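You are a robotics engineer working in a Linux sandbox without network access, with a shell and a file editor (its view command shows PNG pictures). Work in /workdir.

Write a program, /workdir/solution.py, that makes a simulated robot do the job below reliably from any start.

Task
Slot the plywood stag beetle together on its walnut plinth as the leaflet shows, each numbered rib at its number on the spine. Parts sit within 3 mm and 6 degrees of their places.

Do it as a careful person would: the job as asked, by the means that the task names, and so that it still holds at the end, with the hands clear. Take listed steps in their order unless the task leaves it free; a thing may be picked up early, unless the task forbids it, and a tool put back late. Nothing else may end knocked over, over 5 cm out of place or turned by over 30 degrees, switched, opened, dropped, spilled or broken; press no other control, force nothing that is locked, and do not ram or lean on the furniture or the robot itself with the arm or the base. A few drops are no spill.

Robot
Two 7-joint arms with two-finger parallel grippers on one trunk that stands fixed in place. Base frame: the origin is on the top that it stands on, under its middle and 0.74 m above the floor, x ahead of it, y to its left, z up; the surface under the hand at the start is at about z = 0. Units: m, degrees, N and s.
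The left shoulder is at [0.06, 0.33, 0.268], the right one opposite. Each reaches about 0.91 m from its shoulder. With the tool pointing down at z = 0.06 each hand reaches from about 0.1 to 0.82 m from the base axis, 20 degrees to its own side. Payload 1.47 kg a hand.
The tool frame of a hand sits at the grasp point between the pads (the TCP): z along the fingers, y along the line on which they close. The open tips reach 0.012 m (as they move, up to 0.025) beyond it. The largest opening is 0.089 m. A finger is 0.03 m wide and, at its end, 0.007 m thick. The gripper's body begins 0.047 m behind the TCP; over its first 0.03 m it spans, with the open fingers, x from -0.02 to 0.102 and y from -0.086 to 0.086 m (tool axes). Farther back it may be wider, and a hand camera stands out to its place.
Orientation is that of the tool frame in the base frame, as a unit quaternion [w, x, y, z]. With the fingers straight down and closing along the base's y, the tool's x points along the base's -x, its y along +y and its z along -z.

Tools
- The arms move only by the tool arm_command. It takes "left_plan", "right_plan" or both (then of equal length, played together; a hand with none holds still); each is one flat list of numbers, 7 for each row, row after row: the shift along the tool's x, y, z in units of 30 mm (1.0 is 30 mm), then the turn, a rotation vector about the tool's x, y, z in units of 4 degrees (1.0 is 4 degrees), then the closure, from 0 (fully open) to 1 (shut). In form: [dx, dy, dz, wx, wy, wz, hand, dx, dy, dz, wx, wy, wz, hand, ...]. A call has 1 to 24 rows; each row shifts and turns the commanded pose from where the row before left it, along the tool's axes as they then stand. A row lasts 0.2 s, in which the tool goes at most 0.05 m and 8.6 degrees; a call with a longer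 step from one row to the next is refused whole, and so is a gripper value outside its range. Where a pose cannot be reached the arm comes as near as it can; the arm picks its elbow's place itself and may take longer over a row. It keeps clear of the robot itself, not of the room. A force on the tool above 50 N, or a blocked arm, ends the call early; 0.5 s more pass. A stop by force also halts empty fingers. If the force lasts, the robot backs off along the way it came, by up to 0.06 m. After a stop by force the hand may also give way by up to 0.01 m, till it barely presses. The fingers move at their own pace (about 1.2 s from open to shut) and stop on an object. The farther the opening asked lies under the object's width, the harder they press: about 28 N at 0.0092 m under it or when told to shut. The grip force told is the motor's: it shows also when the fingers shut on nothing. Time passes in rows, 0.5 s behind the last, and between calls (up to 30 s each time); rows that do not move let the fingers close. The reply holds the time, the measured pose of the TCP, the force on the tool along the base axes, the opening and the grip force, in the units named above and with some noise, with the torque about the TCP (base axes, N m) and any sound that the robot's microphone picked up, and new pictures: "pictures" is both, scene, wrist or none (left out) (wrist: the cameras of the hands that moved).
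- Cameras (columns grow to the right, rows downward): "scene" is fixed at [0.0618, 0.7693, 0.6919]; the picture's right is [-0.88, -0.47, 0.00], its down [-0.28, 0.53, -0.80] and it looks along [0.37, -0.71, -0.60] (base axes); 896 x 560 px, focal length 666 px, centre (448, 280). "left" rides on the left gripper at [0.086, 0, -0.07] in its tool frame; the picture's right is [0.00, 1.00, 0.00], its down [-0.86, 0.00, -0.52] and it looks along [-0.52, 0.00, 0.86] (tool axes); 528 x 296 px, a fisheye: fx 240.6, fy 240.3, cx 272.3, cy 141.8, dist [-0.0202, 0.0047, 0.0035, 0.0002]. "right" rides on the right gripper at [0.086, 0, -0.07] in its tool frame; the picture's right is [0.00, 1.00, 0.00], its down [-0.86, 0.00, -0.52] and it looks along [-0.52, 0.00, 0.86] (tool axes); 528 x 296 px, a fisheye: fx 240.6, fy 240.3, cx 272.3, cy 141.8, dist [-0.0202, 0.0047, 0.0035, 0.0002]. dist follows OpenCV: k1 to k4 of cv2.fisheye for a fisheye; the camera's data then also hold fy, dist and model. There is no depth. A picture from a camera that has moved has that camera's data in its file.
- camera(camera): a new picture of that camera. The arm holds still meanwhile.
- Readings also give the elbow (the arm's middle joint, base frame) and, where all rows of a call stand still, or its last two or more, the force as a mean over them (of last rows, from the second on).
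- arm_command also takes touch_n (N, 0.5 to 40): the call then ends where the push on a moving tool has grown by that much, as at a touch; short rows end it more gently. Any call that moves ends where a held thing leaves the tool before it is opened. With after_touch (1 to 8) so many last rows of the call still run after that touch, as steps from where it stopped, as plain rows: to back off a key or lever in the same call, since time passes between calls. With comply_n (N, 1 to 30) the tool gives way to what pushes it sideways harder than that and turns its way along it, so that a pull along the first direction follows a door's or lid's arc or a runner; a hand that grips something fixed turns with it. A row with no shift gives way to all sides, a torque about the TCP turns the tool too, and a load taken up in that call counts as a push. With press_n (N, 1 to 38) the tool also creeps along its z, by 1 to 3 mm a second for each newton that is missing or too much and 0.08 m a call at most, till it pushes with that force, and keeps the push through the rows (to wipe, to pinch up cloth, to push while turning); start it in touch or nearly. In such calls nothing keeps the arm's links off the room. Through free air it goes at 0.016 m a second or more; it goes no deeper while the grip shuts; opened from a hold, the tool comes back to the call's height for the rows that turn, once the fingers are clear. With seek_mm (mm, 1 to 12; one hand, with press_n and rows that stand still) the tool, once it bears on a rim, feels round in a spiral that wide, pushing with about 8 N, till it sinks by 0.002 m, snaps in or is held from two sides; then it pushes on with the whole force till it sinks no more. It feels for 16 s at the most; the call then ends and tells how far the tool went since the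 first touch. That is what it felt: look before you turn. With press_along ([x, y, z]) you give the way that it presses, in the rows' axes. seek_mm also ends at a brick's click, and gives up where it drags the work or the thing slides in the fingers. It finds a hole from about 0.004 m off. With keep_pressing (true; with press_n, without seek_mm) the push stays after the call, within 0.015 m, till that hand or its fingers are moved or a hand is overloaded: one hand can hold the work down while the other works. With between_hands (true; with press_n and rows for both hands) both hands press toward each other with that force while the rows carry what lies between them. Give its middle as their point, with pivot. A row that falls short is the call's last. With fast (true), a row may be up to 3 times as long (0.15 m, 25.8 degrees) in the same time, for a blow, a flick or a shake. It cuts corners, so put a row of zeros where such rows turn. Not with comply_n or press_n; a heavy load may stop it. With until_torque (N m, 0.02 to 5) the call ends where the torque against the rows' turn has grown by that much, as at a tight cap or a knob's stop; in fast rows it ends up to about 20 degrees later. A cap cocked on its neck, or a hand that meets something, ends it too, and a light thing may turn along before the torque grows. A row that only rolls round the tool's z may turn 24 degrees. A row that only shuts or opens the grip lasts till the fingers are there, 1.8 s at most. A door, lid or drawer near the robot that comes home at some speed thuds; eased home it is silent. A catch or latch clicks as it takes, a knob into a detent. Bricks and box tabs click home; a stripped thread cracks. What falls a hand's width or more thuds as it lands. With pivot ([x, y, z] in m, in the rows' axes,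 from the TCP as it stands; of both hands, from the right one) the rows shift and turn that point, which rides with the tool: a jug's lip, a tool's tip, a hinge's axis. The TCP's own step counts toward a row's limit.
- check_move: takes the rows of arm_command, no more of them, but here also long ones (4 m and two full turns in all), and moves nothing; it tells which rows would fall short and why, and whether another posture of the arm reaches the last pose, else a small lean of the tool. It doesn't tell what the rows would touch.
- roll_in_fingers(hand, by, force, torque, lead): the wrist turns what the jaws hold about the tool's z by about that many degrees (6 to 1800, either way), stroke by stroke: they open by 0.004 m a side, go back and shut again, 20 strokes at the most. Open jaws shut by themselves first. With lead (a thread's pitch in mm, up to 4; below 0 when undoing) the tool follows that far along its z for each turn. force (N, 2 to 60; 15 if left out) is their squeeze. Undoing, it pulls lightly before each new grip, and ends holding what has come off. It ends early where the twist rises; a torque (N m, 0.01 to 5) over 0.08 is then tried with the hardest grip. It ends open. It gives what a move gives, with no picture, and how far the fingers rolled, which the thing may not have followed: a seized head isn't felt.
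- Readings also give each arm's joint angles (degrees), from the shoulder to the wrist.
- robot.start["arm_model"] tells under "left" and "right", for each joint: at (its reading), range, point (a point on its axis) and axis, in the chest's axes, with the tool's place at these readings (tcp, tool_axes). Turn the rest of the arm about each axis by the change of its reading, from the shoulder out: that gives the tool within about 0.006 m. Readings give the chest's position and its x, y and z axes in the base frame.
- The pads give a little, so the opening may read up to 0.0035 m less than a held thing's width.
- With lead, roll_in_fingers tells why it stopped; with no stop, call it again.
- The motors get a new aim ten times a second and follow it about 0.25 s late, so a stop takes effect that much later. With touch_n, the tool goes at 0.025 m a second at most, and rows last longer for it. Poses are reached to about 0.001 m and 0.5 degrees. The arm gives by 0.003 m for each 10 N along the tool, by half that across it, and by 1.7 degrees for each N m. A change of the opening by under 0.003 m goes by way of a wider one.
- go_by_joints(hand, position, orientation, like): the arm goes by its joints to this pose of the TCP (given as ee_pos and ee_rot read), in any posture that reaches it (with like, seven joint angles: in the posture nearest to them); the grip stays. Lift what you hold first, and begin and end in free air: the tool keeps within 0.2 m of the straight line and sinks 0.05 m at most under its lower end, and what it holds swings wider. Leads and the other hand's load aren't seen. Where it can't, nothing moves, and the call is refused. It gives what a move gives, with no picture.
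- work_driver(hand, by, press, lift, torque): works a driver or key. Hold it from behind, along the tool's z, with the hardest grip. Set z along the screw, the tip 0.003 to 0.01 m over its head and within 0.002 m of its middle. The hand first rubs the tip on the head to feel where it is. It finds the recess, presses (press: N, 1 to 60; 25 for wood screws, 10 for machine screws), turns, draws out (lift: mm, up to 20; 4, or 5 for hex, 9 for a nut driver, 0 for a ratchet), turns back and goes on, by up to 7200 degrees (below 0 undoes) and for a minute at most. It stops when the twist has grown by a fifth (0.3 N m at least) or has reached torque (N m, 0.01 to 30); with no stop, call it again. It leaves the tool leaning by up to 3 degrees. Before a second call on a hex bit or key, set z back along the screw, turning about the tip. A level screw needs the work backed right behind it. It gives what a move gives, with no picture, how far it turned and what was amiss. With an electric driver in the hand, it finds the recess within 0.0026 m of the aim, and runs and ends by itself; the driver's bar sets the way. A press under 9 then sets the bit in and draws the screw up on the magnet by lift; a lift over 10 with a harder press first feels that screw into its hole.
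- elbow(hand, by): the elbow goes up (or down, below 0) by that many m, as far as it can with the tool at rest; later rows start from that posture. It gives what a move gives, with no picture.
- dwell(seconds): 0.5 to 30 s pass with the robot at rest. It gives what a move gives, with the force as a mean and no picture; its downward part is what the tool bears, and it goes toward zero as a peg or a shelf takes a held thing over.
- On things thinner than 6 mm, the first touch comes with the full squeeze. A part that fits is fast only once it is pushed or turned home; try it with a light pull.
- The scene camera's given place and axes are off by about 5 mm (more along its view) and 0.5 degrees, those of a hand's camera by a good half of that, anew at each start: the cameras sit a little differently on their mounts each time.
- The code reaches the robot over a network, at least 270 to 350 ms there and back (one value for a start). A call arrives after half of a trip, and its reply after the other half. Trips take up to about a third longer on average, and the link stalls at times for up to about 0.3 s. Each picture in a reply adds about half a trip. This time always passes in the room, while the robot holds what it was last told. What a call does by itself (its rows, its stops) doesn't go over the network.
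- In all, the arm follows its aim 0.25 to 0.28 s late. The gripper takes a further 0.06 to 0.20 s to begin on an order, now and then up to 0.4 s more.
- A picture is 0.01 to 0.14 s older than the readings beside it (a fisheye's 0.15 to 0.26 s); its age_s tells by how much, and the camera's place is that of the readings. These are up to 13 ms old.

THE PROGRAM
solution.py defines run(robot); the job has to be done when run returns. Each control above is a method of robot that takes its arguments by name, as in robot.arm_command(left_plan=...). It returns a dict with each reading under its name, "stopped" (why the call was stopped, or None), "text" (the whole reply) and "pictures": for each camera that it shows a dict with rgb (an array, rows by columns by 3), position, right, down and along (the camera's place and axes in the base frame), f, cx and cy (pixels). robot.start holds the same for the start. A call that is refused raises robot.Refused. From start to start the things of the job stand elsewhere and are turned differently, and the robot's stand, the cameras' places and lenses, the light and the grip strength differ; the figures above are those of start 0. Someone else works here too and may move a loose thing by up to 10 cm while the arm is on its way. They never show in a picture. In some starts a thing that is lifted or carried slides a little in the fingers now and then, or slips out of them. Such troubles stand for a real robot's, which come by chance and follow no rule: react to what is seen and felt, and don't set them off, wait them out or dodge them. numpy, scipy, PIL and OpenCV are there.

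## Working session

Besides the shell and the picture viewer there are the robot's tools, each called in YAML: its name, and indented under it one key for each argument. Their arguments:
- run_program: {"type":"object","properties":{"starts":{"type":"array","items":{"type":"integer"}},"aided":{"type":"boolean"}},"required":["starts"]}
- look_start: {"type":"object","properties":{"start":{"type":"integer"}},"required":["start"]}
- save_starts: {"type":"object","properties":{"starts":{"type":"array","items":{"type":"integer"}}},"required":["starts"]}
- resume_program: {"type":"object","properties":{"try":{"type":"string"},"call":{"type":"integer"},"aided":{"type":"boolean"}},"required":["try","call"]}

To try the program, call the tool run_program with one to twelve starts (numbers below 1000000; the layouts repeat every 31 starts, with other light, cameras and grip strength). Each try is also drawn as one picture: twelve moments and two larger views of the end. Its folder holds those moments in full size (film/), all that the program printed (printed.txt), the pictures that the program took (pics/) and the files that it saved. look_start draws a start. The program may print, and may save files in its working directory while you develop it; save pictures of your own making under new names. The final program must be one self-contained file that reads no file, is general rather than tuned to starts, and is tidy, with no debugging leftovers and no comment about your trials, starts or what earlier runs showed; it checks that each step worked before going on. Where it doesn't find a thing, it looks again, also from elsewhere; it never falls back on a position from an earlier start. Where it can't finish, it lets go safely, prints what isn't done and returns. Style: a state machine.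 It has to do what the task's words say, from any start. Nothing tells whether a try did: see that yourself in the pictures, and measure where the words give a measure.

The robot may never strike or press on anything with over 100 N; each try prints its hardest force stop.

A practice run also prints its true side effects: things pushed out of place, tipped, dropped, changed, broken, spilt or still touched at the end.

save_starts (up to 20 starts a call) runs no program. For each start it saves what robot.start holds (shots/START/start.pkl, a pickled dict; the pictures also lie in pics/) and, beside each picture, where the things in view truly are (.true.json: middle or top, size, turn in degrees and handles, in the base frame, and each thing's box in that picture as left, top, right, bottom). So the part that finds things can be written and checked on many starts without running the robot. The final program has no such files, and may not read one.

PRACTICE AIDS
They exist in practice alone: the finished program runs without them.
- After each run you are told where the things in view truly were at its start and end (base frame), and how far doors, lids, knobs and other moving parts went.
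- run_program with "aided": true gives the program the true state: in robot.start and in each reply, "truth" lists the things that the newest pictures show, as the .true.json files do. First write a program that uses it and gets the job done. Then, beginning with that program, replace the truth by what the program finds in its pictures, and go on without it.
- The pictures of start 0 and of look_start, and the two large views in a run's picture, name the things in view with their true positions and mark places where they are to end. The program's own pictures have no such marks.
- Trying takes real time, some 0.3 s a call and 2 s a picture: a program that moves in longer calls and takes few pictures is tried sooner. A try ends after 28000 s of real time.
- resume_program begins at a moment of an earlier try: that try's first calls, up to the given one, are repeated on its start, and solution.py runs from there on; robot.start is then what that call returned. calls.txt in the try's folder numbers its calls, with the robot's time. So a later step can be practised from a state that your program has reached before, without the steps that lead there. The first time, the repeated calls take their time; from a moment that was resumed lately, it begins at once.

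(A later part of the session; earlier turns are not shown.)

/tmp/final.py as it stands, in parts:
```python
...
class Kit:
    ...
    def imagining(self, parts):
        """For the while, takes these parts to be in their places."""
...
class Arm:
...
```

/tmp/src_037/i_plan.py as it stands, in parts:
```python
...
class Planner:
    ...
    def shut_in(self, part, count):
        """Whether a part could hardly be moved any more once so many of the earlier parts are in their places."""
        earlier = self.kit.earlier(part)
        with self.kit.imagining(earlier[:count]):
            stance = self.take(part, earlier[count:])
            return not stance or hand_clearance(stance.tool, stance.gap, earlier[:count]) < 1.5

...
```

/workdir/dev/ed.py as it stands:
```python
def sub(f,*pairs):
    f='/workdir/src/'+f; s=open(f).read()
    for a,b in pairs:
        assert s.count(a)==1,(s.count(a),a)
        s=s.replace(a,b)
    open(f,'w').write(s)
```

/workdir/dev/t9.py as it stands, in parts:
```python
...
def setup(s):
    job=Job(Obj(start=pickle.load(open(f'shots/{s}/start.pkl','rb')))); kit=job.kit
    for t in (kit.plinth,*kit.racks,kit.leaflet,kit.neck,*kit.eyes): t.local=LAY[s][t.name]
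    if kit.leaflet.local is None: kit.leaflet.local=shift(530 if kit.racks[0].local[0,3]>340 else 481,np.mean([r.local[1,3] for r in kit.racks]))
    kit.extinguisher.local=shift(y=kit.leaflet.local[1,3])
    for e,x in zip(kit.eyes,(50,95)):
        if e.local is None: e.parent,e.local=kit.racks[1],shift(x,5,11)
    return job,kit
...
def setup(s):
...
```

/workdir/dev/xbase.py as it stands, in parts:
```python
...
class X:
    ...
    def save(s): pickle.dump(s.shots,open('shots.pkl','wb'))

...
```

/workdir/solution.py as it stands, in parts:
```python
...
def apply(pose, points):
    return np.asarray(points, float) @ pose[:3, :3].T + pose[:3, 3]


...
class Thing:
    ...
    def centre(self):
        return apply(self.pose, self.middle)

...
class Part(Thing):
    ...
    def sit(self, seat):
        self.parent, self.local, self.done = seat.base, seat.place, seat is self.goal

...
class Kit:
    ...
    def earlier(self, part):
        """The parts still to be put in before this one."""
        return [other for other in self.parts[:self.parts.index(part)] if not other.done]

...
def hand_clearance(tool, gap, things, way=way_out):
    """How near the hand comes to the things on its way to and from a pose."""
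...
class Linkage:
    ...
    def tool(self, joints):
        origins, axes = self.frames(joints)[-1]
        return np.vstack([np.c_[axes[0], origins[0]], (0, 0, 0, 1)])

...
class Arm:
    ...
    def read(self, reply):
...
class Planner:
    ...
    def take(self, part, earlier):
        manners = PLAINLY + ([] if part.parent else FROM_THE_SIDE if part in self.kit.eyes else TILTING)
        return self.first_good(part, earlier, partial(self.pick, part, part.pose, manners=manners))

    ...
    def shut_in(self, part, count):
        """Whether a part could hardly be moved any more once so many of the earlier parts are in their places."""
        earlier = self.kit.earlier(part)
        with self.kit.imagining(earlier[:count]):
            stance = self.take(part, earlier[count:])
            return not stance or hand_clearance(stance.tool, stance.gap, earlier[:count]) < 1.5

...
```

View /workdir/runs/037_start203/film.png

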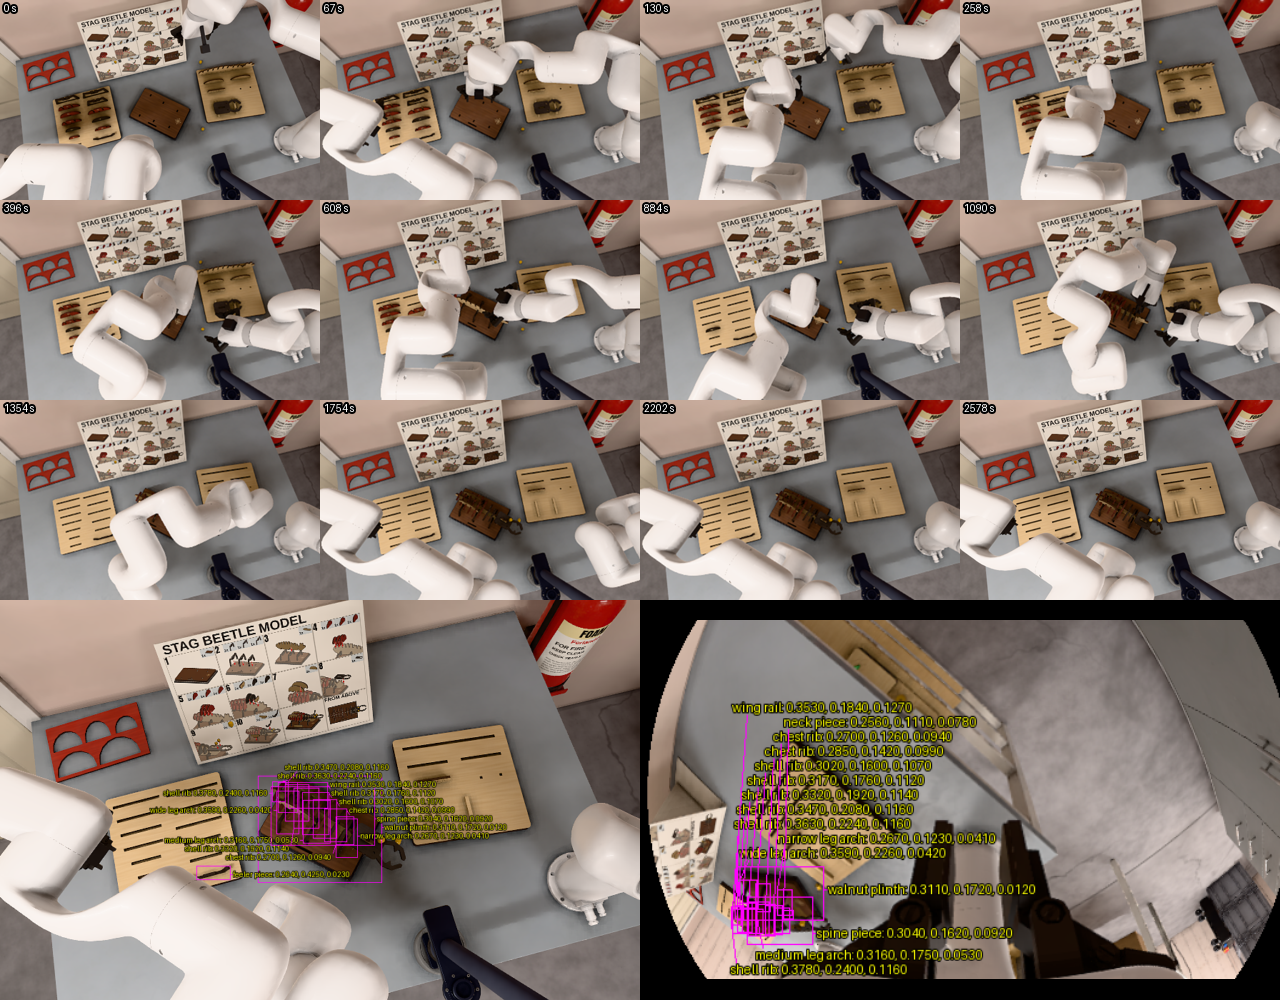

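```bash
cd /workdir; for d in runs/035_start*; do echo -n "$(date -r $d/solution.py +%H:%M)-$(date -r $d/calls.txt +%H:%M | sed 's/00:00//')$(date -r $d/film +%H:%M)/$(wc -l < $d/calls.txt) "; done; echo; cat > dev/t60.py <<'EOF'
exec(open('/workdir/dev/t9.py').read())
job,kit=setup(17); P=job.planner
p=min(kit.eyes,key=lambda e:e.centre[0]); print(p.centre.round(), apply(kit.head.goal.place,(88,0,0)))
print('shut_in',P.shut_in(p,len(kit.earlier(p))))
for q in kit.parts[:16]: q.sit(q.goal)
for _ in range(3):
    st=P.take(p,[]); print(st.arm.name,round(st.cost,1),st.tool[:3,2].round(2),st.tool[:3,0].round(2),st.back[:3,3].round(),st.joints.round(),'clear %.1f'%hand_clearance(st.tool,st.gap,kit.parts[:16]),flush=True)
    p.dead_ends.append(st)
EOF
timeout 40 python dev/t60.py; head -3 runs/037_start203/calls.txt | cut -c1-200; awk '$0 ~ /1[23][0-9][0-9]\.?[0-9]* s/' runs/037_start203/calls.txt | tail -52 | cut -c1-150
```

```text
10:12-10:40/542 10:13-10:40/431 10:12-10:54/812 10:12-10:39/524 10:12-10:40/546 10:12-10:40/553 10:12-10:45/629 10:12-10:40/558 10:12-10:39/504 10:12-10:39/527 10:12-10:49/747 10:12-10:43/564 
[196.   9.  10.] [184.   0.  46.]
shut_in False
left 5.5 [ 0.17  0.47 -0.87] [-0.3  -0.81 -0.5 ] [-0.  0. 60.] [ 76.  17.   0. 131. -19.  59. -20.] clear 5.9
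right 6.7 [ 0.17  0.47 -0.87] [0.3  0.81 0.5 ] [ 0.  0. 60.] [ 65.   7.   1. 172.  -4. -28.   0.] clear 5.9
left 6.9 [-0. -0. -1.] [-0.17 -0.98  0.  ] [ 0. -0. 60.] [ 68.   3.   0. 152.  -0.  25. -32.] clear 0.9
1 2.4 s go_by_joints
2 4.7 s go_by_joints
3 5.7 s arm_command
530 1258.3 s arm_command
531 1261.6 s arm_command
532 1264.1 s go_by_joints
533 1268.1 s go_by_joints
534 1269.1 s arm_command
535 1273.1 s arm_command
536 1274.8 s arm_command
537 1277.2 s arm_command
538 1279.0 s arm_command
539 1281.3 s go_by_joints
540 1283.9 s arm_command
541 1287.4 s go_by_joints
542 1288.4 s arm_command
543 1289.6 s arm_command
544 1293.0 s arm_command
545 1297.5 s arm_command
546 1298.7 s arm_command
547 1300.8 s arm_command
548 1301.8 s arm_command
549 1303.1 s arm_command
550 1310.0 s arm_command
551 1313.9 s go_by_joints
552 1315.5 s go_by_joints
553 1318.5 s arm_command
554 1319.5 s arm_command
555 1321.4 s arm_command
556 1322.6 s arm_command
557 1353.9 s arm_command
558 1356.5 s go_by_joints
559 1357.5 s arm_command
560 1359.5 s go_by_joints
561 1360.5 s arm_command
562 1363.2 s go_by_joints
563 1364.5 s arm_command
564 1366.8 s go_by_joints
565 1367.8 s arm_command
566 1370.5 s go_by_joints
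567 1371.5 s arm_command
568 1374.9 s go_by_joints
569 1376.0 s arm_command
570 1377.7 s go_by_joints
571 1378.8 s arm_command
572 1381.4 s go_by_joints
573 1382.4 s arm_command
574 1384.7 s go_by_joints
575 1387.3 s go_by_joints
576 1388.3 s arm_command
577 1391.1 s go_by_joints
578 1392.9 s go_by_joints
579 1395.0 s go_by_joints
580 1396.3 s go_by_joints
581 1399.0 s go_by_joints
```

```bash
cd /workdir; cat > /tmp/e5.py <<'EOF'
exec(open('/workdir/dev/ed.py').read())
sub('i_plan.py',
('''        earlier = self.kit.earlier(part)
        with self.kit.imagining(earlier[:count]):
''','''        earlier, margin = self.kit.earlier(part), 8 if part in self.kit.eyes and not part.parent else 1.5
        with self.kit.imagining(earlier[:count]):
'''),
("earlier[:count]) < 1.5","earlier[:count]) < margin"))
EOF
python /tmp/e5.py && ./mk.sh; export OMP_NUM_THREADS=1 OPENBLAS_NUM_THREADS=1
(timeout 50 python dev/sim.py 17 > /tmp/a.txt 2>&1 & timeout 50 python dev/sim.py 26 > /tmp/b.txt 2>&1; wait); cat /tmp/a.txt /tmp/b.txt
cat src/*.py > final.py; cp final.py solution.py; cat >> solution.py <<'EOF'


import time
_began, _calls, _call, _run = time.monotonic(), itertools.count(), Arm.call, run


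def _capped(self, control, **arguments):
    if next(_calls) > 780 or time.monotonic() - _began > 36 * 60:
        raise TimeoutError
    return _call(self, control, **arguments)


def run(robot):
    Arm.call = _capped
    try:
        _run(robot)
    except TimeoutError:
        print("Not done: cut off by the practice time cap")
EOF
python -c "import solution"
```

```text
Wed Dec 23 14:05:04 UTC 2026
```

run_program:
  starts: [234,205,206,207,208,209,210,211,212,213]

```text
start 234: the program ran to its end; ended at 1516 s after 606 calls; force stops 0; side effects: none; picture: runs/038_start234/film.png
truly, at the start (base frame, m): walnut plinth middle [0.312, 0.172, 0.012], turned -131.0 degrees; wide leg arch middle [0.465, 0.429, 0.036], turned -89.0 degrees; medium leg arch middle [0.467, 0.555, 0.035], turned -89.0 degrees; narrow leg arch middle [0.425, 0.428, 0.035], turned -89.0 degrees; shell rib middle [0.297, 0.552, 0.022], turned -89.0 degrees; shell rib middle [0.305, 0.426, 0.026], turned -89.0 degrees; shell rib middle [0.365, 0.553, 0.03], turned -89.0 degrees; shell rib middle [0.433, 0.555, 0.032], turned -89.0 degrees; shell rib middle [0.385, 0.428, 0.033], turned -89.0 degrees; shell rib middle [0.399, 0.554, 0.032], turned -89.0 degrees; chest rib middle [0.345, 0.427, 0.028], turned -89.0 degrees; chest rib middle [0.331, 0.553, 0.026], turned -89.0 degrees; neck piece middle [0.165, 0.347, 0.012], turned 83.0 degrees; feeler piece middle [0.265, 0.425, 0.023], turned -89.0 degrees; spine piece middle [0.431, -0.168, 0.042], turned -95.0 degrees; wing rail middle [0.392, -0.1, 0.026], turned -95.0 degrees
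truly, at the end (base frame, m): walnut plinth middle [0.312, 0.172, 0.012], turned -131.0 degrees; wide leg arch middle [0.36, 0.226, 0.042], turned -41.0 degrees; medium leg arch middle [0.316, 0.176, 0.041], turned 139.0 degrees; narrow leg arch middle [0.269, 0.123, 0.041], turned 139.0 degrees; shell rib middle [0.381, 0.25, 0.088], turned 139.0 degrees; shell rib middle [0.367, 0.234, 0.092], turned -39.0 degrees; shell rib middle [0.352, 0.217, 0.095], turned -39.0 degrees; shell rib middle [0.338, 0.201, 0.097], turned -39.0 degrees; shell rib middle [0.323, 0.184, 0.098], turned -40.0 degrees; shell rib middle [0.309, 0.168, 0.097], turned -41.0 degrees; chest rib middle [0.292, 0.148, 0.094], turned -44.0 degrees; chest rib middle [0.277, 0.132, 0.092], turned -44.0 degrees; neck piece middle [0.261, 0.114, 0.08], turned 139.0 degrees; feeler piece middle [0.245, 0.096, 0.115], turned -41.0 degrees; spine piece middle [0.309, 0.168, 0.082], turned -131.0 degrees; wing rail middle [0.361, 0.196, 0.108], turned -131.0 degrees
Trouble: the neck was not gripped
Trouble: the right arm finds no clear way
Trouble: the left arm finds no clear way
The beetle is complete.

start 205: the program ran to its end; ended at 1362 s after 555 calls; force stops 0; side effects: none; picture: runs/038_start205/film.png
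truly, at the start (base frame, m): walnut plinth middle [0.271, 0.195, 0.012], turned 77.0 degrees; wide leg arch middle [0.461, 0.472, 0.036], turned -90.0 degrees; medium leg arch middle [0.465, 0.598, 0.035], turned -90.0 degrees; narrow leg arch middle [0.421, 0.472, 0.035], turned -90.0 degrees; shell rib middle [0.295, 0.598, 0.022], turned -90.0 degrees; shell rib middle [0.301, 0.472, 0.026], turned -90.0 degrees; shell rib middle [0.363, 0.598, 0.03], turned -90.0 degrees; shell rib middle [0.431, 0.598, 0.032], turned -90.0 degrees; shell rib middle [0.381, 0.472, 0.033], turned -90.0 degrees; shell rib middle [0.397, 0.598, 0.032], turned -90.0 degrees; chest rib middle [0.341, 0.472, 0.028], turned -90.0 degrees; chest rib middle [0.329, 0.598, 0.026], turned -90.0 degrees; neck piece middle [0.362, 0.372, 0.012], turned 28.0 degrees; feeler piece middle [0.261, 0.472, 0.023], turned -90.0 degrees; spine piece middle [0.419, -0.124, 0.042], turned -94.0 degrees; wing rail middle [0.378, -0.058, 0.026], turned -94.0 degrees
truly, at the end (base frame, m): walnut plinth middle [0.271, 0.195, 0.012], turned 77.0 degrees; wide leg arch middle [0.254, 0.125, 0.042], turned 167.0 degrees; medium leg arch middle [0.269, 0.189, 0.041], turned 167.0 degrees; narrow leg arch middle [0.286, 0.258, 0.041], turned 167.0 degrees; shell rib middle [0.246, 0.093, 0.088], turned -14.0 degrees; shell rib middle [0.251, 0.114, 0.092], turned 167.0 degrees; shell rib middle [0.256, 0.136, 0.095], turned 166.0 degrees; shell rib middle [0.262, 0.157, 0.097], turned 166.0 degrees; shell rib middle [0.267, 0.178, 0.098], turned 167.0 degrees; shell rib middle [0.272, 0.2, 0.097], turned -13.0 degrees; chest rib middle [0.278, 0.225, 0.094], turned 163.0 degrees; chest rib middle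 [0.283, 0.246, 0.092], turned 164.0 degrees; neck piece middle [0.289, 0.269, 0.08], turned 166.0 degrees; feeler piece middle [0.295, 0.293, 0.115], turned 166.0 degrees; spine piece middle [0.272, 0.199, 0.082], turned 76.0 degrees; wing rail middle [0.239, 0.151, 0.108], turned 76.0 degrees
Trouble: the left eye was not between the fingers
The beetle is complete.

start 206: the program ran to its end; ended at 1665 s after 546 calls; force stops 0; side effects: none; picture: runs/038_start206/film.png
truly, at the start (base frame, m): walnut plinth middle [0.313, 0.195, 0.012], turned -90.0 degrees; wide leg arch middle [0.471, 0.418, 0.036], turned -92.0 degrees; medium leg arch middle [0.479, 0.544, 0.035], turned -92.0 degrees; narrow leg arch middle [0.431, 0.42, 0.035], turned -92.0 degrees; shell rib middle [0.309, 0.55, 0.022], turned -92.0 degrees; shell rib middle [0.311, 0.423, 0.026], turned -92.0 degrees; shell rib middle [0.377, 0.547, 0.03], turned -92.0 degrees; shell rib middle [0.445, 0.545, 0.032], turned -92.0 degrees; shell rib middle [0.391, 0.421, 0.033], turned -92.0 degrees; shell rib middle [0.411, 0.546, 0.032], turned -92.0 degrees; chest rib middle [0.351, 0.422, 0.028], turned -92.0 degrees; chest rib middle [0.343, 0.548, 0.026], turned -92.0 degrees; neck piece middle [0.156, 0.266, 0.012], turned -8.0 degrees; feeler piece middle [0.271, 0.425, 0.023], turned -92.0 degrees; spine piece middle [0.465, -0.156, 0.042], turned -84.0 degrees; wing rail middle [0.414, -0.097, 0.026], turned -84.0 degrees
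truly, at the end (base frame, m): walnut plinth middle [0.312, 0.195, 0.012], turned -90.0 degrees; wide leg arch middle [0.311, 0.267, 0.042], turned -180.0 degrees; medium leg arch middle [0.312, 0.201, 0.041], turned 0.0 degrees; narrow leg arch middle [0.313, 0.13, 0.041], turned 0.0 degrees; shell rib middle [0.311, 0.3, 0.088], turned 3.0 degrees; shell rib middle [0.311, 0.278, 0.092], turned -179.0 degrees; shell rib middle [0.311, 0.256, 0.095], turned -179.0 degrees; shell rib middle [0.312, 0.234, 0.097], turned 1.0 degrees; shell rib middle [0.312, 0.212, 0.098], turned 1.0 degrees; shell rib middle [0.312, 0.19, 0.097], turned 1.0 degrees; chest rib middle [0.312, 0.164, 0.094], turned 3.0 degrees; chest rib middle [0.313, 0.142, 0.092], turned -179.0 degrees; neck piece middle [0.313, 0.118, 0.08], turned 0.0 degrees; feeler piece middle [0.313, 0.094, 0.115], turned 1.0 degrees; spine piece middle [0.312, 0.19, 0.082], turned -89.0 degrees; wing rail middle [0.331, 0.245, 0.108], turned -89.0 degrees
The beetle is complete.

start 207: the program ran to its end; ended at 1177 s after 504 calls; force stops 0; side effects: none; picture: runs/038_start207/film.png
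truly, at the start (base frame, m): walnut plinth middle [0.307, 0.222, 0.012], turned 84.0 degrees; wide leg arch middle [0.461, 0.472, 0.036], turned -90.0 degrees; medium leg arch middle [0.465, 0.598, 0.035], turned -90.0 degrees; narrow leg arch middle [0.421, 0.472, 0.035], turned -90.0 degrees; shell rib middle [0.295, 0.598, 0.022], turned -90.0 degrees; shell rib middle [0.301, 0.472, 0.026], turned -90.0 degrees; shell rib middle [0.363, 0.598, 0.03], turned -90.0 degrees; shell rib middle [0.431, 0.598, 0.032], turned -90.0 degrees; shell rib middle [0.381, 0.472, 0.033], turned -90.0 degrees; shell rib middle [0.397, 0.598, 0.032], turned -90.0 degrees; chest rib middle [0.341, 0.472, 0.028], turned -90.0 degrees; chest rib middle [0.329, 0.598, 0.026], turned -90.0 degrees; neck piece middle [0.433, 0.706, 0.012], turned -6.0 degrees; feeler piece middle [0.261, 0.472, 0.023], turned -90.0 degrees; spine piece middle [0.475, -0.094, 0.042], turned -88.0 degrees; wing rail middle [0.428, -0.032, 0.026], turned -88.0 degrees
truly, at the end (base frame, m): walnut plinth middle [0.307, 0.222, 0.012], turned 84.0 degrees; wide leg arch middle [0.299, 0.15, 0.042], turned 174.0 degrees; medium leg arch middle [0.306, 0.216, 0.041], turned 174.0 degrees; narrow leg arch middle [0.314, 0.286, 0.041], turned -6.0 degrees; shell rib middle [0.295, 0.118, 0.088], turned -6.0 degrees; shell rib middle [0.297, 0.139, 0.092], turned -7.0 degrees; shell rib middle [0.3, 0.161, 0.095], turned -7.0 degrees; shell rib middle [0.302, 0.183, 0.097], turned 174.0 degrees; shell rib middle [0.305, 0.205, 0.098], turned -7.0 degrees; shell rib middle [0.307, 0.227, 0.097], turned -6.0 degrees; chest rib middle [0.31, 0.253, 0.094], turned -9.0 degrees; chest rib middle [0.313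, 0.274, 0.092], turned 172.0 degrees; feeler piece middle [0.318, 0.322, 0.115], turned 173.0 degrees; spine piece middle [0.307, 0.226, 0.082], turned 83.0 degrees; wing rail middle [0.281, 0.175, 0.108], turned 83.0 degrees; wing rail middle [0.321, 0.17, 0.108], turned 84.0 degrees
The beetle is complete.

start 208: the program ran to its end; ended at 1385 s after 591 calls; force stops 0; side effects: none; picture: runs/038_start208/film.png
truly, at the start (base frame, m): walnut plinth middle [0.275, 0.116, 0.012], turned 5.0 degrees; wide leg arch middle [0.461, 0.372, 0.036], turned -90.0 degrees; medium leg arch middle [0.465, 0.498, 0.035], turned -90.0 degrees; narrow leg arch middle [0.421, 0.372, 0.035], turned -90.0 degrees; shell rib middle [0.295, 0.498, 0.022], turned -90.0 degrees; shell rib middle [0.301, 0.372, 0.026], turned -90.0 degrees; shell rib middle [0.363, 0.498, 0.03], turned -90.0 degrees; shell rib middle [0.431, 0.498, 0.032], turned -90.0 degrees; shell rib middle [0.381, 0.372, 0.033], turned -90.0 degrees; shell rib middle [0.397, 0.498, 0.032], turned -90.0 degrees; chest rib middle [0.341, 0.372, 0.028], turned -90.0 degrees; chest rib middle [0.329, 0.498, 0.026], turned -90.0 degrees; neck piece middle [0.537, 0.393, 0.012], turned -70.0 degrees; feeler piece middle [0.261, 0.372, 0.023], turned -90.0 degrees; spine piece middle [0.473, -0.208, 0.042], turned -94.0 degrees; wing rail middle [0.432, -0.141, 0.026], turned -94.0 degrees
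truly, at the end (base frame, m): walnut plinth middle [0.275, 0.117, 0.012], turned 5.0 degrees; wide leg arch middle [0.203, 0.111, 0.042], turned 95.0 degrees; medium leg arch middle [0.269, 0.117, 0.041], turned 95.0 degrees; narrow leg arch middle [0.339, 0.123, 0.041], turned 95.0 degrees; shell rib middle [0.17, 0.109, 0.088], turned 93.0 degrees; shell rib middle [0.192, 0.11, 0.092], turned 95.0 degrees; shell rib middle [0.214, 0.112, 0.095], turned -85.0 degrees; shell rib middle [0.236, 0.114, 0.097], turned 95.0 degrees; shell rib middle [0.257, 0.116, 0.098], turned -85.0 degrees; shell rib middle [0.28, 0.118, 0.097], turned 95.0 degrees; chest rib middle [0.305, 0.12, 0.094], turned -87.0 degrees; chest rib middle [0.327, 0.122, 0.092], turned 98.0 degrees; neck piece middle [0.351, 0.124, 0.08], turned 95.0 degrees; feeler piece middle [0.375, 0.126, 0.115], turned -85.0 degrees; spine piece middle [0.279, 0.118, 0.082], turned 5.0 degrees; wing rail middle [0.223, 0.133, 0.108], turned 5.0 degrees
The beetle is complete.

start 209: the program ran to its end; ended at 1941 s after 781 calls; force stops 0; side effects: beetle eye1 is still touched; picture: runs/038_start209/film.png
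truly, at the start (base frame, m): walnut plinth middle [0.234, -0.063, 0.012], turned -169.0 degrees; wide leg arch middle [0.462, 0.119, 0.036], turned -90.0 degrees; medium leg arch middle [0.467, 0.245, 0.035], turned -90.0 degrees; narrow leg arch middle [0.422, 0.119, 0.035], turned -90.0 degrees; shell rib middle [0.297, 0.245, 0.022], turned -90.0 degrees; shell rib middle [0.302, 0.119, 0.026], turned -90.0 degrees; shell rib middle [0.365, 0.245, 0.03], turned -90.0 degrees; shell rib middle [0.433, 0.245, 0.032], turned -90.0 degrees; shell rib middle [0.382, 0.119, 0.033], turned -90.0 degrees; shell rib middle [0.399, 0.245, 0.032], turned -90.0 degrees; chest rib middle [0.342, 0.119, 0.028], turned -90.0 degrees; chest rib middle [0.331, 0.245, 0.026], turned -90.0 degrees; neck piece middle [0.171, 0.091, 0.012], turned 56.0 degrees; feeler piece middle [0.262, 0.119, 0.023], turned -90.0 degrees; spine piece middle [0.463, -0.476, 0.042], turned -90.0 degrees; wing rail middle [0.419, -0.412, 0.026], turned -90.0 degrees
truly, at the end (base frame, m): walnut plinth middle [0.234, -0.063, 0.012], turned -169.0 degrees; wide leg arch middle [0.305, -0.049, 0.042], turned -79.0 degrees; medium leg arch middle [0.24, -0.061, 0.041], turned 101.0 degrees; narrow leg arch middle [0.171, -0.075, 0.041], turned 101.0 degrees; shell rib middle [0.337, -0.042, 0.088], turned -78.0 degrees; shell rib middle [0.316, -0.046, 0.092], turned 102.0 degrees; shell rib middle [0.294, -0.051, 0.095], turned 101.0 degrees; shell rib middle [0.273, -0.055, 0.097], turned 101.0 degrees; shell rib middle [0.251, -0.059, 0.098], turned 102.0 degrees; shell rib middle [0.23, -0.064, 0.097], turned -81.0 degrees; chest rib middle [0.204, -0.069, 0.094], turned -81.0 degrees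; chest rib middle [0.183, -0.073, 0.092], turned 101.0 degrees; neck piece middle [0.159, -0.078, 0.08], turned -79.0 degrees; feeler piece middle [0.262, 0.119, 0.023], turned -90.0 degrees; spine piece middle [0.23, -0.064, 0.082], turned -169.0 degrees; wing rail middle [0.287, -0.072, 0.108], turned -169.0 degrees
Trouble: the right wing rail has left the fingers
Trouble: the left eye is not where it was
Trouble: the right eye has left the fingers
Trouble: the right eye does not go in
Trouble: the right eye does not go in
Not done: cut off by the practice time cap

start 210: the program ran to its end; ended at 1540 s after 626 calls; force stops 0; side effects: none; picture: runs/038_start210/film.png
truly, at the start (base frame, m): walnut plinth middle [0.277, 0.269, 0.012], turned -16.0 degrees; wide leg arch middle [0.411, 0.472, 0.036], turned -90.0 degrees; medium leg arch middle [0.415, 0.598, 0.035], turned -90.0 degrees; narrow leg arch middle [0.371, 0.472, 0.035], turned -90.0 degrees; shell rib middle [0.245, 0.598, 0.022], turned -90.0 degrees; shell rib middle [0.251, 0.472, 0.026], turned -90.0 degrees; shell rib middle [0.313, 0.598, 0.03], turned -90.0 degrees; shell rib middle [0.381, 0.598, 0.032], turned -90.0 degrees; shell rib middle [0.331, 0.472, 0.033], turned -90.0 degrees; shell rib middle [0.347, 0.598, 0.032], turned -90.0 degrees; chest rib middle [0.291, 0.472, 0.028], turned -90.0 degrees; chest rib middle [0.279, 0.598, 0.026], turned -90.0 degrees; neck piece middle [0.37, 0.694, 0.012], turned 3.0 degrees; feeler piece middle [0.211, 0.472, 0.023], turned -90.0 degrees; spine piece middle [0.379, -0.151, 0.042], turned -105.0 degrees; wing rail middle [0.352, -0.078, 0.026], turned -105.0 degrees
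truly, at the end (base frame, m): walnut plinth middle [0.277, 0.269, 0.012], turned -16.0 degrees; wide leg arch middle [0.207, 0.289, 0.042], turned -106.0 degrees; medium leg arch middle [0.271, 0.271, 0.041], turned -106.0 degrees; narrow leg arch middle [0.339, 0.252, 0.041], turned 74.0 degrees; shell rib middle [0.176, 0.299, 0.088], turned 74.0 degrees; shell rib middle [0.197, 0.292, 0.092], turned -106.0 degrees; shell rib middle [0.218, 0.286, 0.095], turned -106.0 degrees; shell rib middle [0.239, 0.28, 0.097], turned -106.0 degrees; shell rib middle [0.26, 0.274, 0.098], turned -106.0 degrees; shell rib middle [0.282, 0.268, 0.097], turned -106.0 degrees; chest rib middle [0.306, 0.261, 0.094], turned -103.0 degrees; chest rib middle [0.328, 0.255, 0.092], turned -109.0 degrees; neck piece middle [0.35, 0.248, 0.08], turned -106.0 degrees; feeler piece middle [0.374, 0.242, 0.115], turned -106.0 degrees; spine piece middle [0.281, 0.268, 0.082], turned -16.0 degrees; wing rail middle [0.234, 0.303, 0.108], turned -16.0 degrees
Trouble: the rib 2 does not go in
The beetle is complete.

start 211: the program ran to its end; ended at 1589 s after 611 calls; force stops 0; side effects: none; picture: runs/038_start211/film.png
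truly, at the start (base frame, m): walnut plinth middle [0.248, 0.174, 0.012], turned -176.0 degrees; wide leg arch middle [0.414, 0.474, 0.036], turned -90.0 degrees; medium leg arch middle [0.418, 0.6, 0.035], turned -90.0 degrees; narrow leg arch middle [0.374, 0.474, 0.035], turned -90.0 degrees; shell rib middle [0.248, 0.601, 0.022], turned -90.0 degrees; shell rib middle [0.254, 0.475, 0.026], turned -90.0 degrees; shell rib middle [0.316, 0.601, 0.03], turned -90.0 degrees; shell rib middle [0.384, 0.6, 0.032], turned -90.0 degrees; shell rib middle [0.334, 0.475, 0.033], turned -90.0 degrees; shell rib middle [0.35, 0.6, 0.032], turned -90.0 degrees; chest rib middle [0.294, 0.475, 0.028], turned -90.0 degrees; chest rib middle [0.282, 0.601, 0.026], turned -90.0 degrees; neck piece middle [0.228, 0.39, 0.012], turned 38.0 degrees; feeler piece middle [0.214, 0.475, 0.023], turned -90.0 degrees; spine piece middle [0.371, -0.103, 0.042], turned -89.0 degrees; wing rail middle [0.325, -0.041, 0.026], turned -89.0 degrees
truly, at the end (base frame, m): walnut plinth middle [0.323, 0.164, 0.012], turned -175.0 degrees; wide leg arch middle [0.395, 0.17, 0.042], turned 95.0 degrees; medium leg arch middle [0.329, 0.164, 0.041], turned -85.0 degrees; narrow leg arch middle [0.259, 0.159, 0.041], turned -85.0 degrees; shell rib middle [0.428, 0.173, 0.088], turned 95.0 degrees; shell rib middle [0.406, 0.171, 0.092], turned -86.0 degrees; shell rib middle [0.384, 0.169, 0.095], turned 94.0 degrees; shell rib middle [0.362, 0.167, 0.097], turned 94.0 degrees; shell rib middle [0.34, 0.166, 0.098], turned -86.0 degrees; shell rib middle [0.318, 0.164, 0.097], turned 95.0 degrees; chest rib middle [0.292, 0.161, 0.094], turned 98.0 degrees; chest rib middle [0.27,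 0.16, 0.092], turned -83.0 degrees; neck piece middle [0.247, 0.158, 0.08], turned 95.0 degrees; feeler piece middle [0.223, 0.156, 0.115], turned 96.0 degrees; spine piece middle [0.319, 0.164, 0.082], turned -175.0 degrees; wing rail middle [0.375, 0.149, 0.108], turned -175.0 degrees
Trouble: the right eye has left the fingers
Trouble: the plinth is not where it was
Not done: cut off by the practice time cap

start 212: the program ran to its end; ended at 1615 s after 656 calls; force stops 0; side effects: none; picture: runs/038_start212/film.png
truly, at the start (base frame, m): walnut plinth middle [0.224, 0.182, 0.012], turned -96.0 degrees; wide leg arch middle [0.47, 0.416, 0.036], turned -93.0 degrees; medium leg arch middle [0.481, 0.542, 0.035], turned -93.0 degrees; narrow leg arch middle [0.43, 0.418, 0.035], turned -93.0 degrees; shell rib middle [0.311, 0.55, 0.022], turned -93.0 degrees; shell rib middle [0.311, 0.424, 0.026], turned -93.0 degrees; shell rib middle [0.379, 0.547, 0.03], turned -93.0 degrees; shell rib middle [0.447, 0.543, 0.032], turned -93.0 degrees; shell rib middle [0.391, 0.42, 0.033], turned -93.0 degrees; shell rib middle [0.413, 0.545, 0.032], turned -93.0 degrees; chest rib middle [0.351, 0.422, 0.028], turned -93.0 degrees; chest rib middle [0.345, 0.548, 0.026], turned -93.0 degrees; neck piece middle [0.214, 0.478, 0.012], turned -40.0 degrees; feeler piece middle [0.271, 0.426, 0.023], turned -93.0 degrees; spine piece middle [0.463, -0.157, 0.042], turned -90.0 degrees; wing rail middle [0.418, -0.093, 0.026], turned -90.0 degrees
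truly, at the end (base frame, m): walnut plinth middle [0.224, 0.182, 0.012], turned -96.0 degrees; wide leg arch middle [0.231, 0.253, 0.042], turned 174.0 degrees; medium leg arch middle [0.225, 0.188, 0.041], turned 174.0 degrees; narrow leg arch middle [0.218, 0.117, 0.041], turned 174.0 degrees; shell rib middle [0.234, 0.286, 0.088], turned 174.0 degrees; shell rib middle [0.232, 0.264, 0.092], turned 174.0 degrees; shell rib middle [0.23, 0.243, 0.095], turned 174.0 degrees; shell rib middle [0.228, 0.221, 0.097], turned 174.0 degrees; shell rib middle [0.226, 0.199, 0.098], turned -6.0 degrees; shell rib middle [0.224, 0.177, 0.097], turned 174.0 degrees; chest rib middle [0.221, 0.151, 0.094], turned 177.0 degrees; chest rib middle [0.219, 0.129, 0.092], turned 175.0 degrees; neck piece middle [0.217, 0.105, 0.08], turned 175.0 degrees; feeler piece middle [0.215, 0.081, 0.115], turned 174.0 degrees; spine piece middle [0.224, 0.177, 0.082], turned -95.0 degrees; wing rail middle [0.249, 0.229, 0.108], turned -95.0 degrees
Trouble: the right eye has left the fingers
The beetle is complete.

start 213: the program ran to its end; ended at 1510 s after 633 calls; force stops 0; side effects: none; picture: runs/038_start213/film.png
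truly, at the start (base frame, m): walnut plinth middle [0.228, 0.197, 0.012], turned 101.0 degrees; wide leg arch middle [0.422, 0.488, 0.036], turned -92.0 degrees; medium leg arch middle [0.431, 0.614, 0.035], turned -92.0 degrees; narrow leg arch middle [0.382, 0.489, 0.035], turned -92.0 degrees; shell rib middle [0.261, 0.619, 0.022], turned -92.0 degrees; shell rib middle [0.263, 0.493, 0.026], turned -92.0 degrees; shell rib middle [0.329, 0.617, 0.03], turned -92.0 degrees; shell rib middle [0.397, 0.615, 0.032], turned -92.0 degrees; shell rib middle [0.343, 0.491, 0.033], turned -92.0 degrees; shell rib middle [0.363, 0.616, 0.032], turned -92.0 degrees; chest rib middle [0.303, 0.492, 0.028], turned -92.0 degrees; chest rib middle [0.295, 0.618, 0.026], turned -92.0 degrees; neck piece middle [0.241, 0.369, 0.012], turned -117.0 degrees; feeler piece middle [0.223, 0.495, 0.023], turned -92.0 degrees; spine piece middle [0.377, -0.116, 0.042], turned -92.0 degrees; wing rail middle [0.334, -0.05, 0.026], turned -92.0 degrees
truly, at the end (base frame, m): walnut plinth middle [0.228, 0.197, 0.012], turned 101.0 degrees; wide leg arch middle [0.242, 0.127, 0.042], turned -169.0 degrees; medium leg arch middle [0.229, 0.192, 0.041], turned -169.0 degrees; narrow leg arch middle [0.216, 0.261, 0.041], turned 11.0 degrees; shell rib middle [0.249, 0.095, 0.088], turned 11.0 degrees; shell rib middle [0.244, 0.116, 0.092], turned -168.0 degrees; shell rib middle [0.24, 0.138, 0.095], turned -168.0 degrees; shell rib middle [0.236, 0.159, 0.097], turned -168.0 degrees; shell rib middle [0.232, 0.181, 0.098], turned 12.0 degrees; shell rib middle [0.227, 0.202, 0.097], turned -169.0 degrees; chest rib middle [0.222, 0.228, 0.094], turned -171.0 degrees; chest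 rib middle [0.218, 0.25, 0.092], turned -172.0 degrees; neck piece middle [0.213, 0.273, 0.08], turned -169.0 degrees; feeler piece middle [0.209, 0.297, 0.115], turned -167.0 degrees; spine piece middle [0.227, 0.202, 0.082], turned 101.0 degrees; wing rail middle [0.219, 0.144, 0.108], turned 101.0 degrees
Trouble: the left arm finds no clear way
Trouble: the left arm finds no clear way
The beetle is complete.
```

```bash
cd /workdir; cp final.py solution.py; python -c "import solution"; tail -4 solution.py; timeout 30 python -c "
import glob
from PIL import Image, ImageDraw
D=sorted(glob.glob('runs/038_start*')); S=Image.new('RGB',(1680,900))
for i,d in enumerate(D):
    f=sorted(glob.glob(d+'/film/*'))[11]; im=Image.open(f); w,h=im.size
    im=im.crop((int(.28*w),int(.3*h),int(.76*w),int(.85*h))).resize((420,300),Image.LANCZOS); ImageDraw.Draw(im).text((4,4),d[-3:]+' '+f.split('/')[-1],fill='yellow'); S.paste(im,(420*(i%4),300*(i//4)))
S.save('pics/end38.png')"
```

```text
def run(robot):
    Job(robot).run()
```

View /workdir/pics/end38.png

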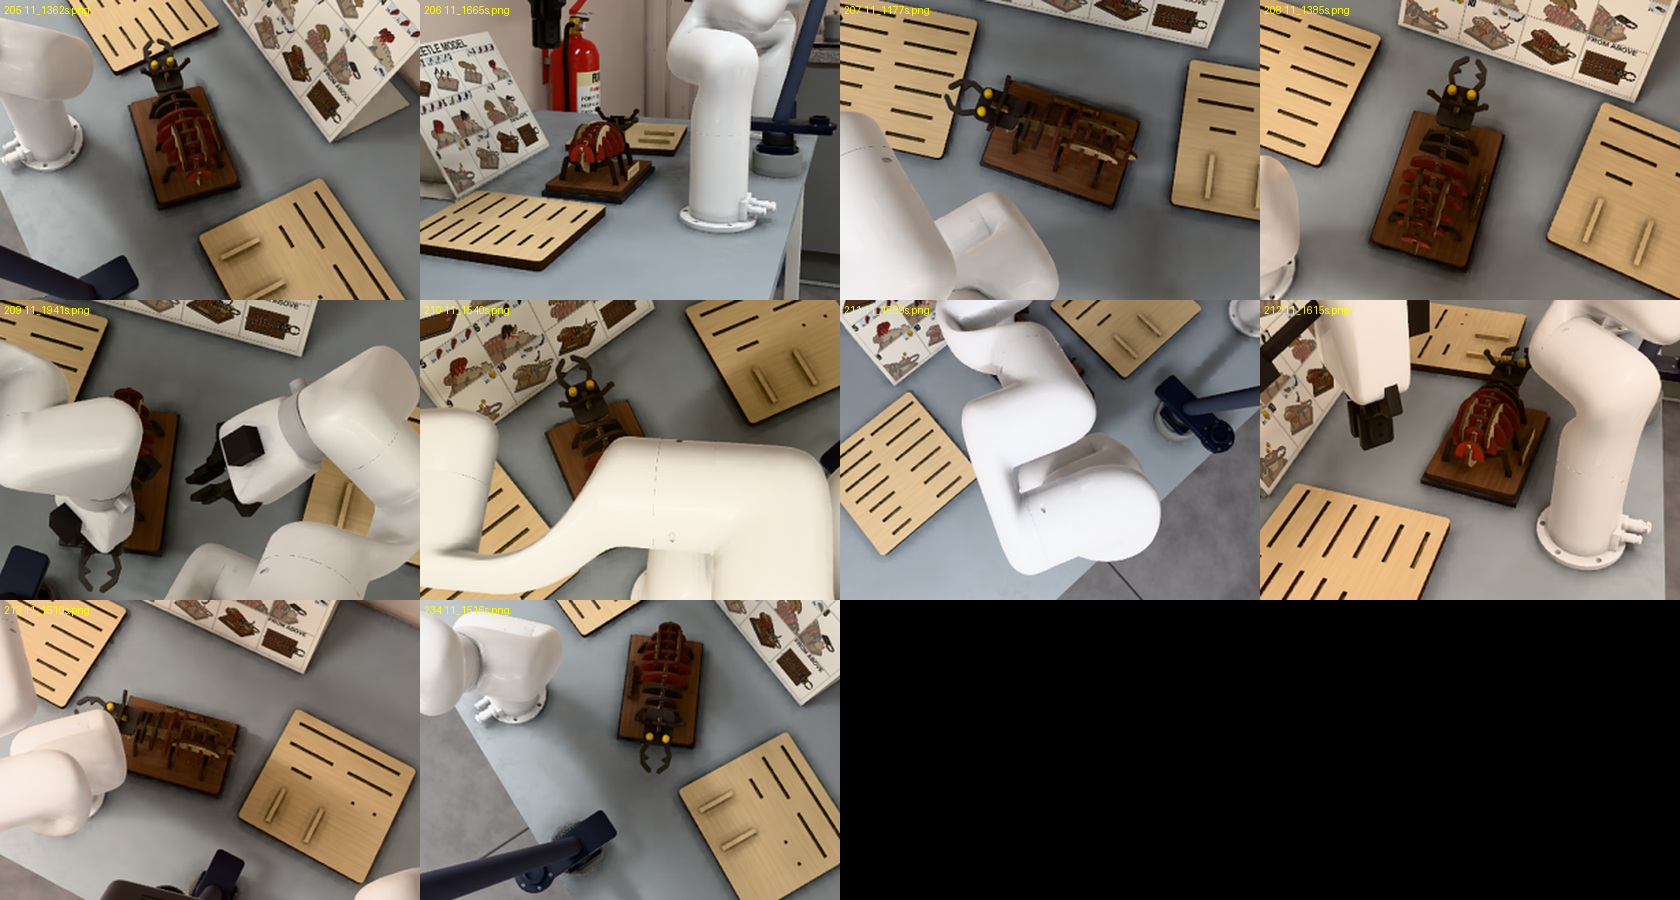

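```bash
cd /workdir; cat src/*.py | cmp - solution.py && echo clean; grep -c -E "_capped|import time" solution.py; diff solution.py runs/038_start205/solution.py | grep -c '^<'
```

```text
clean
0
0
```

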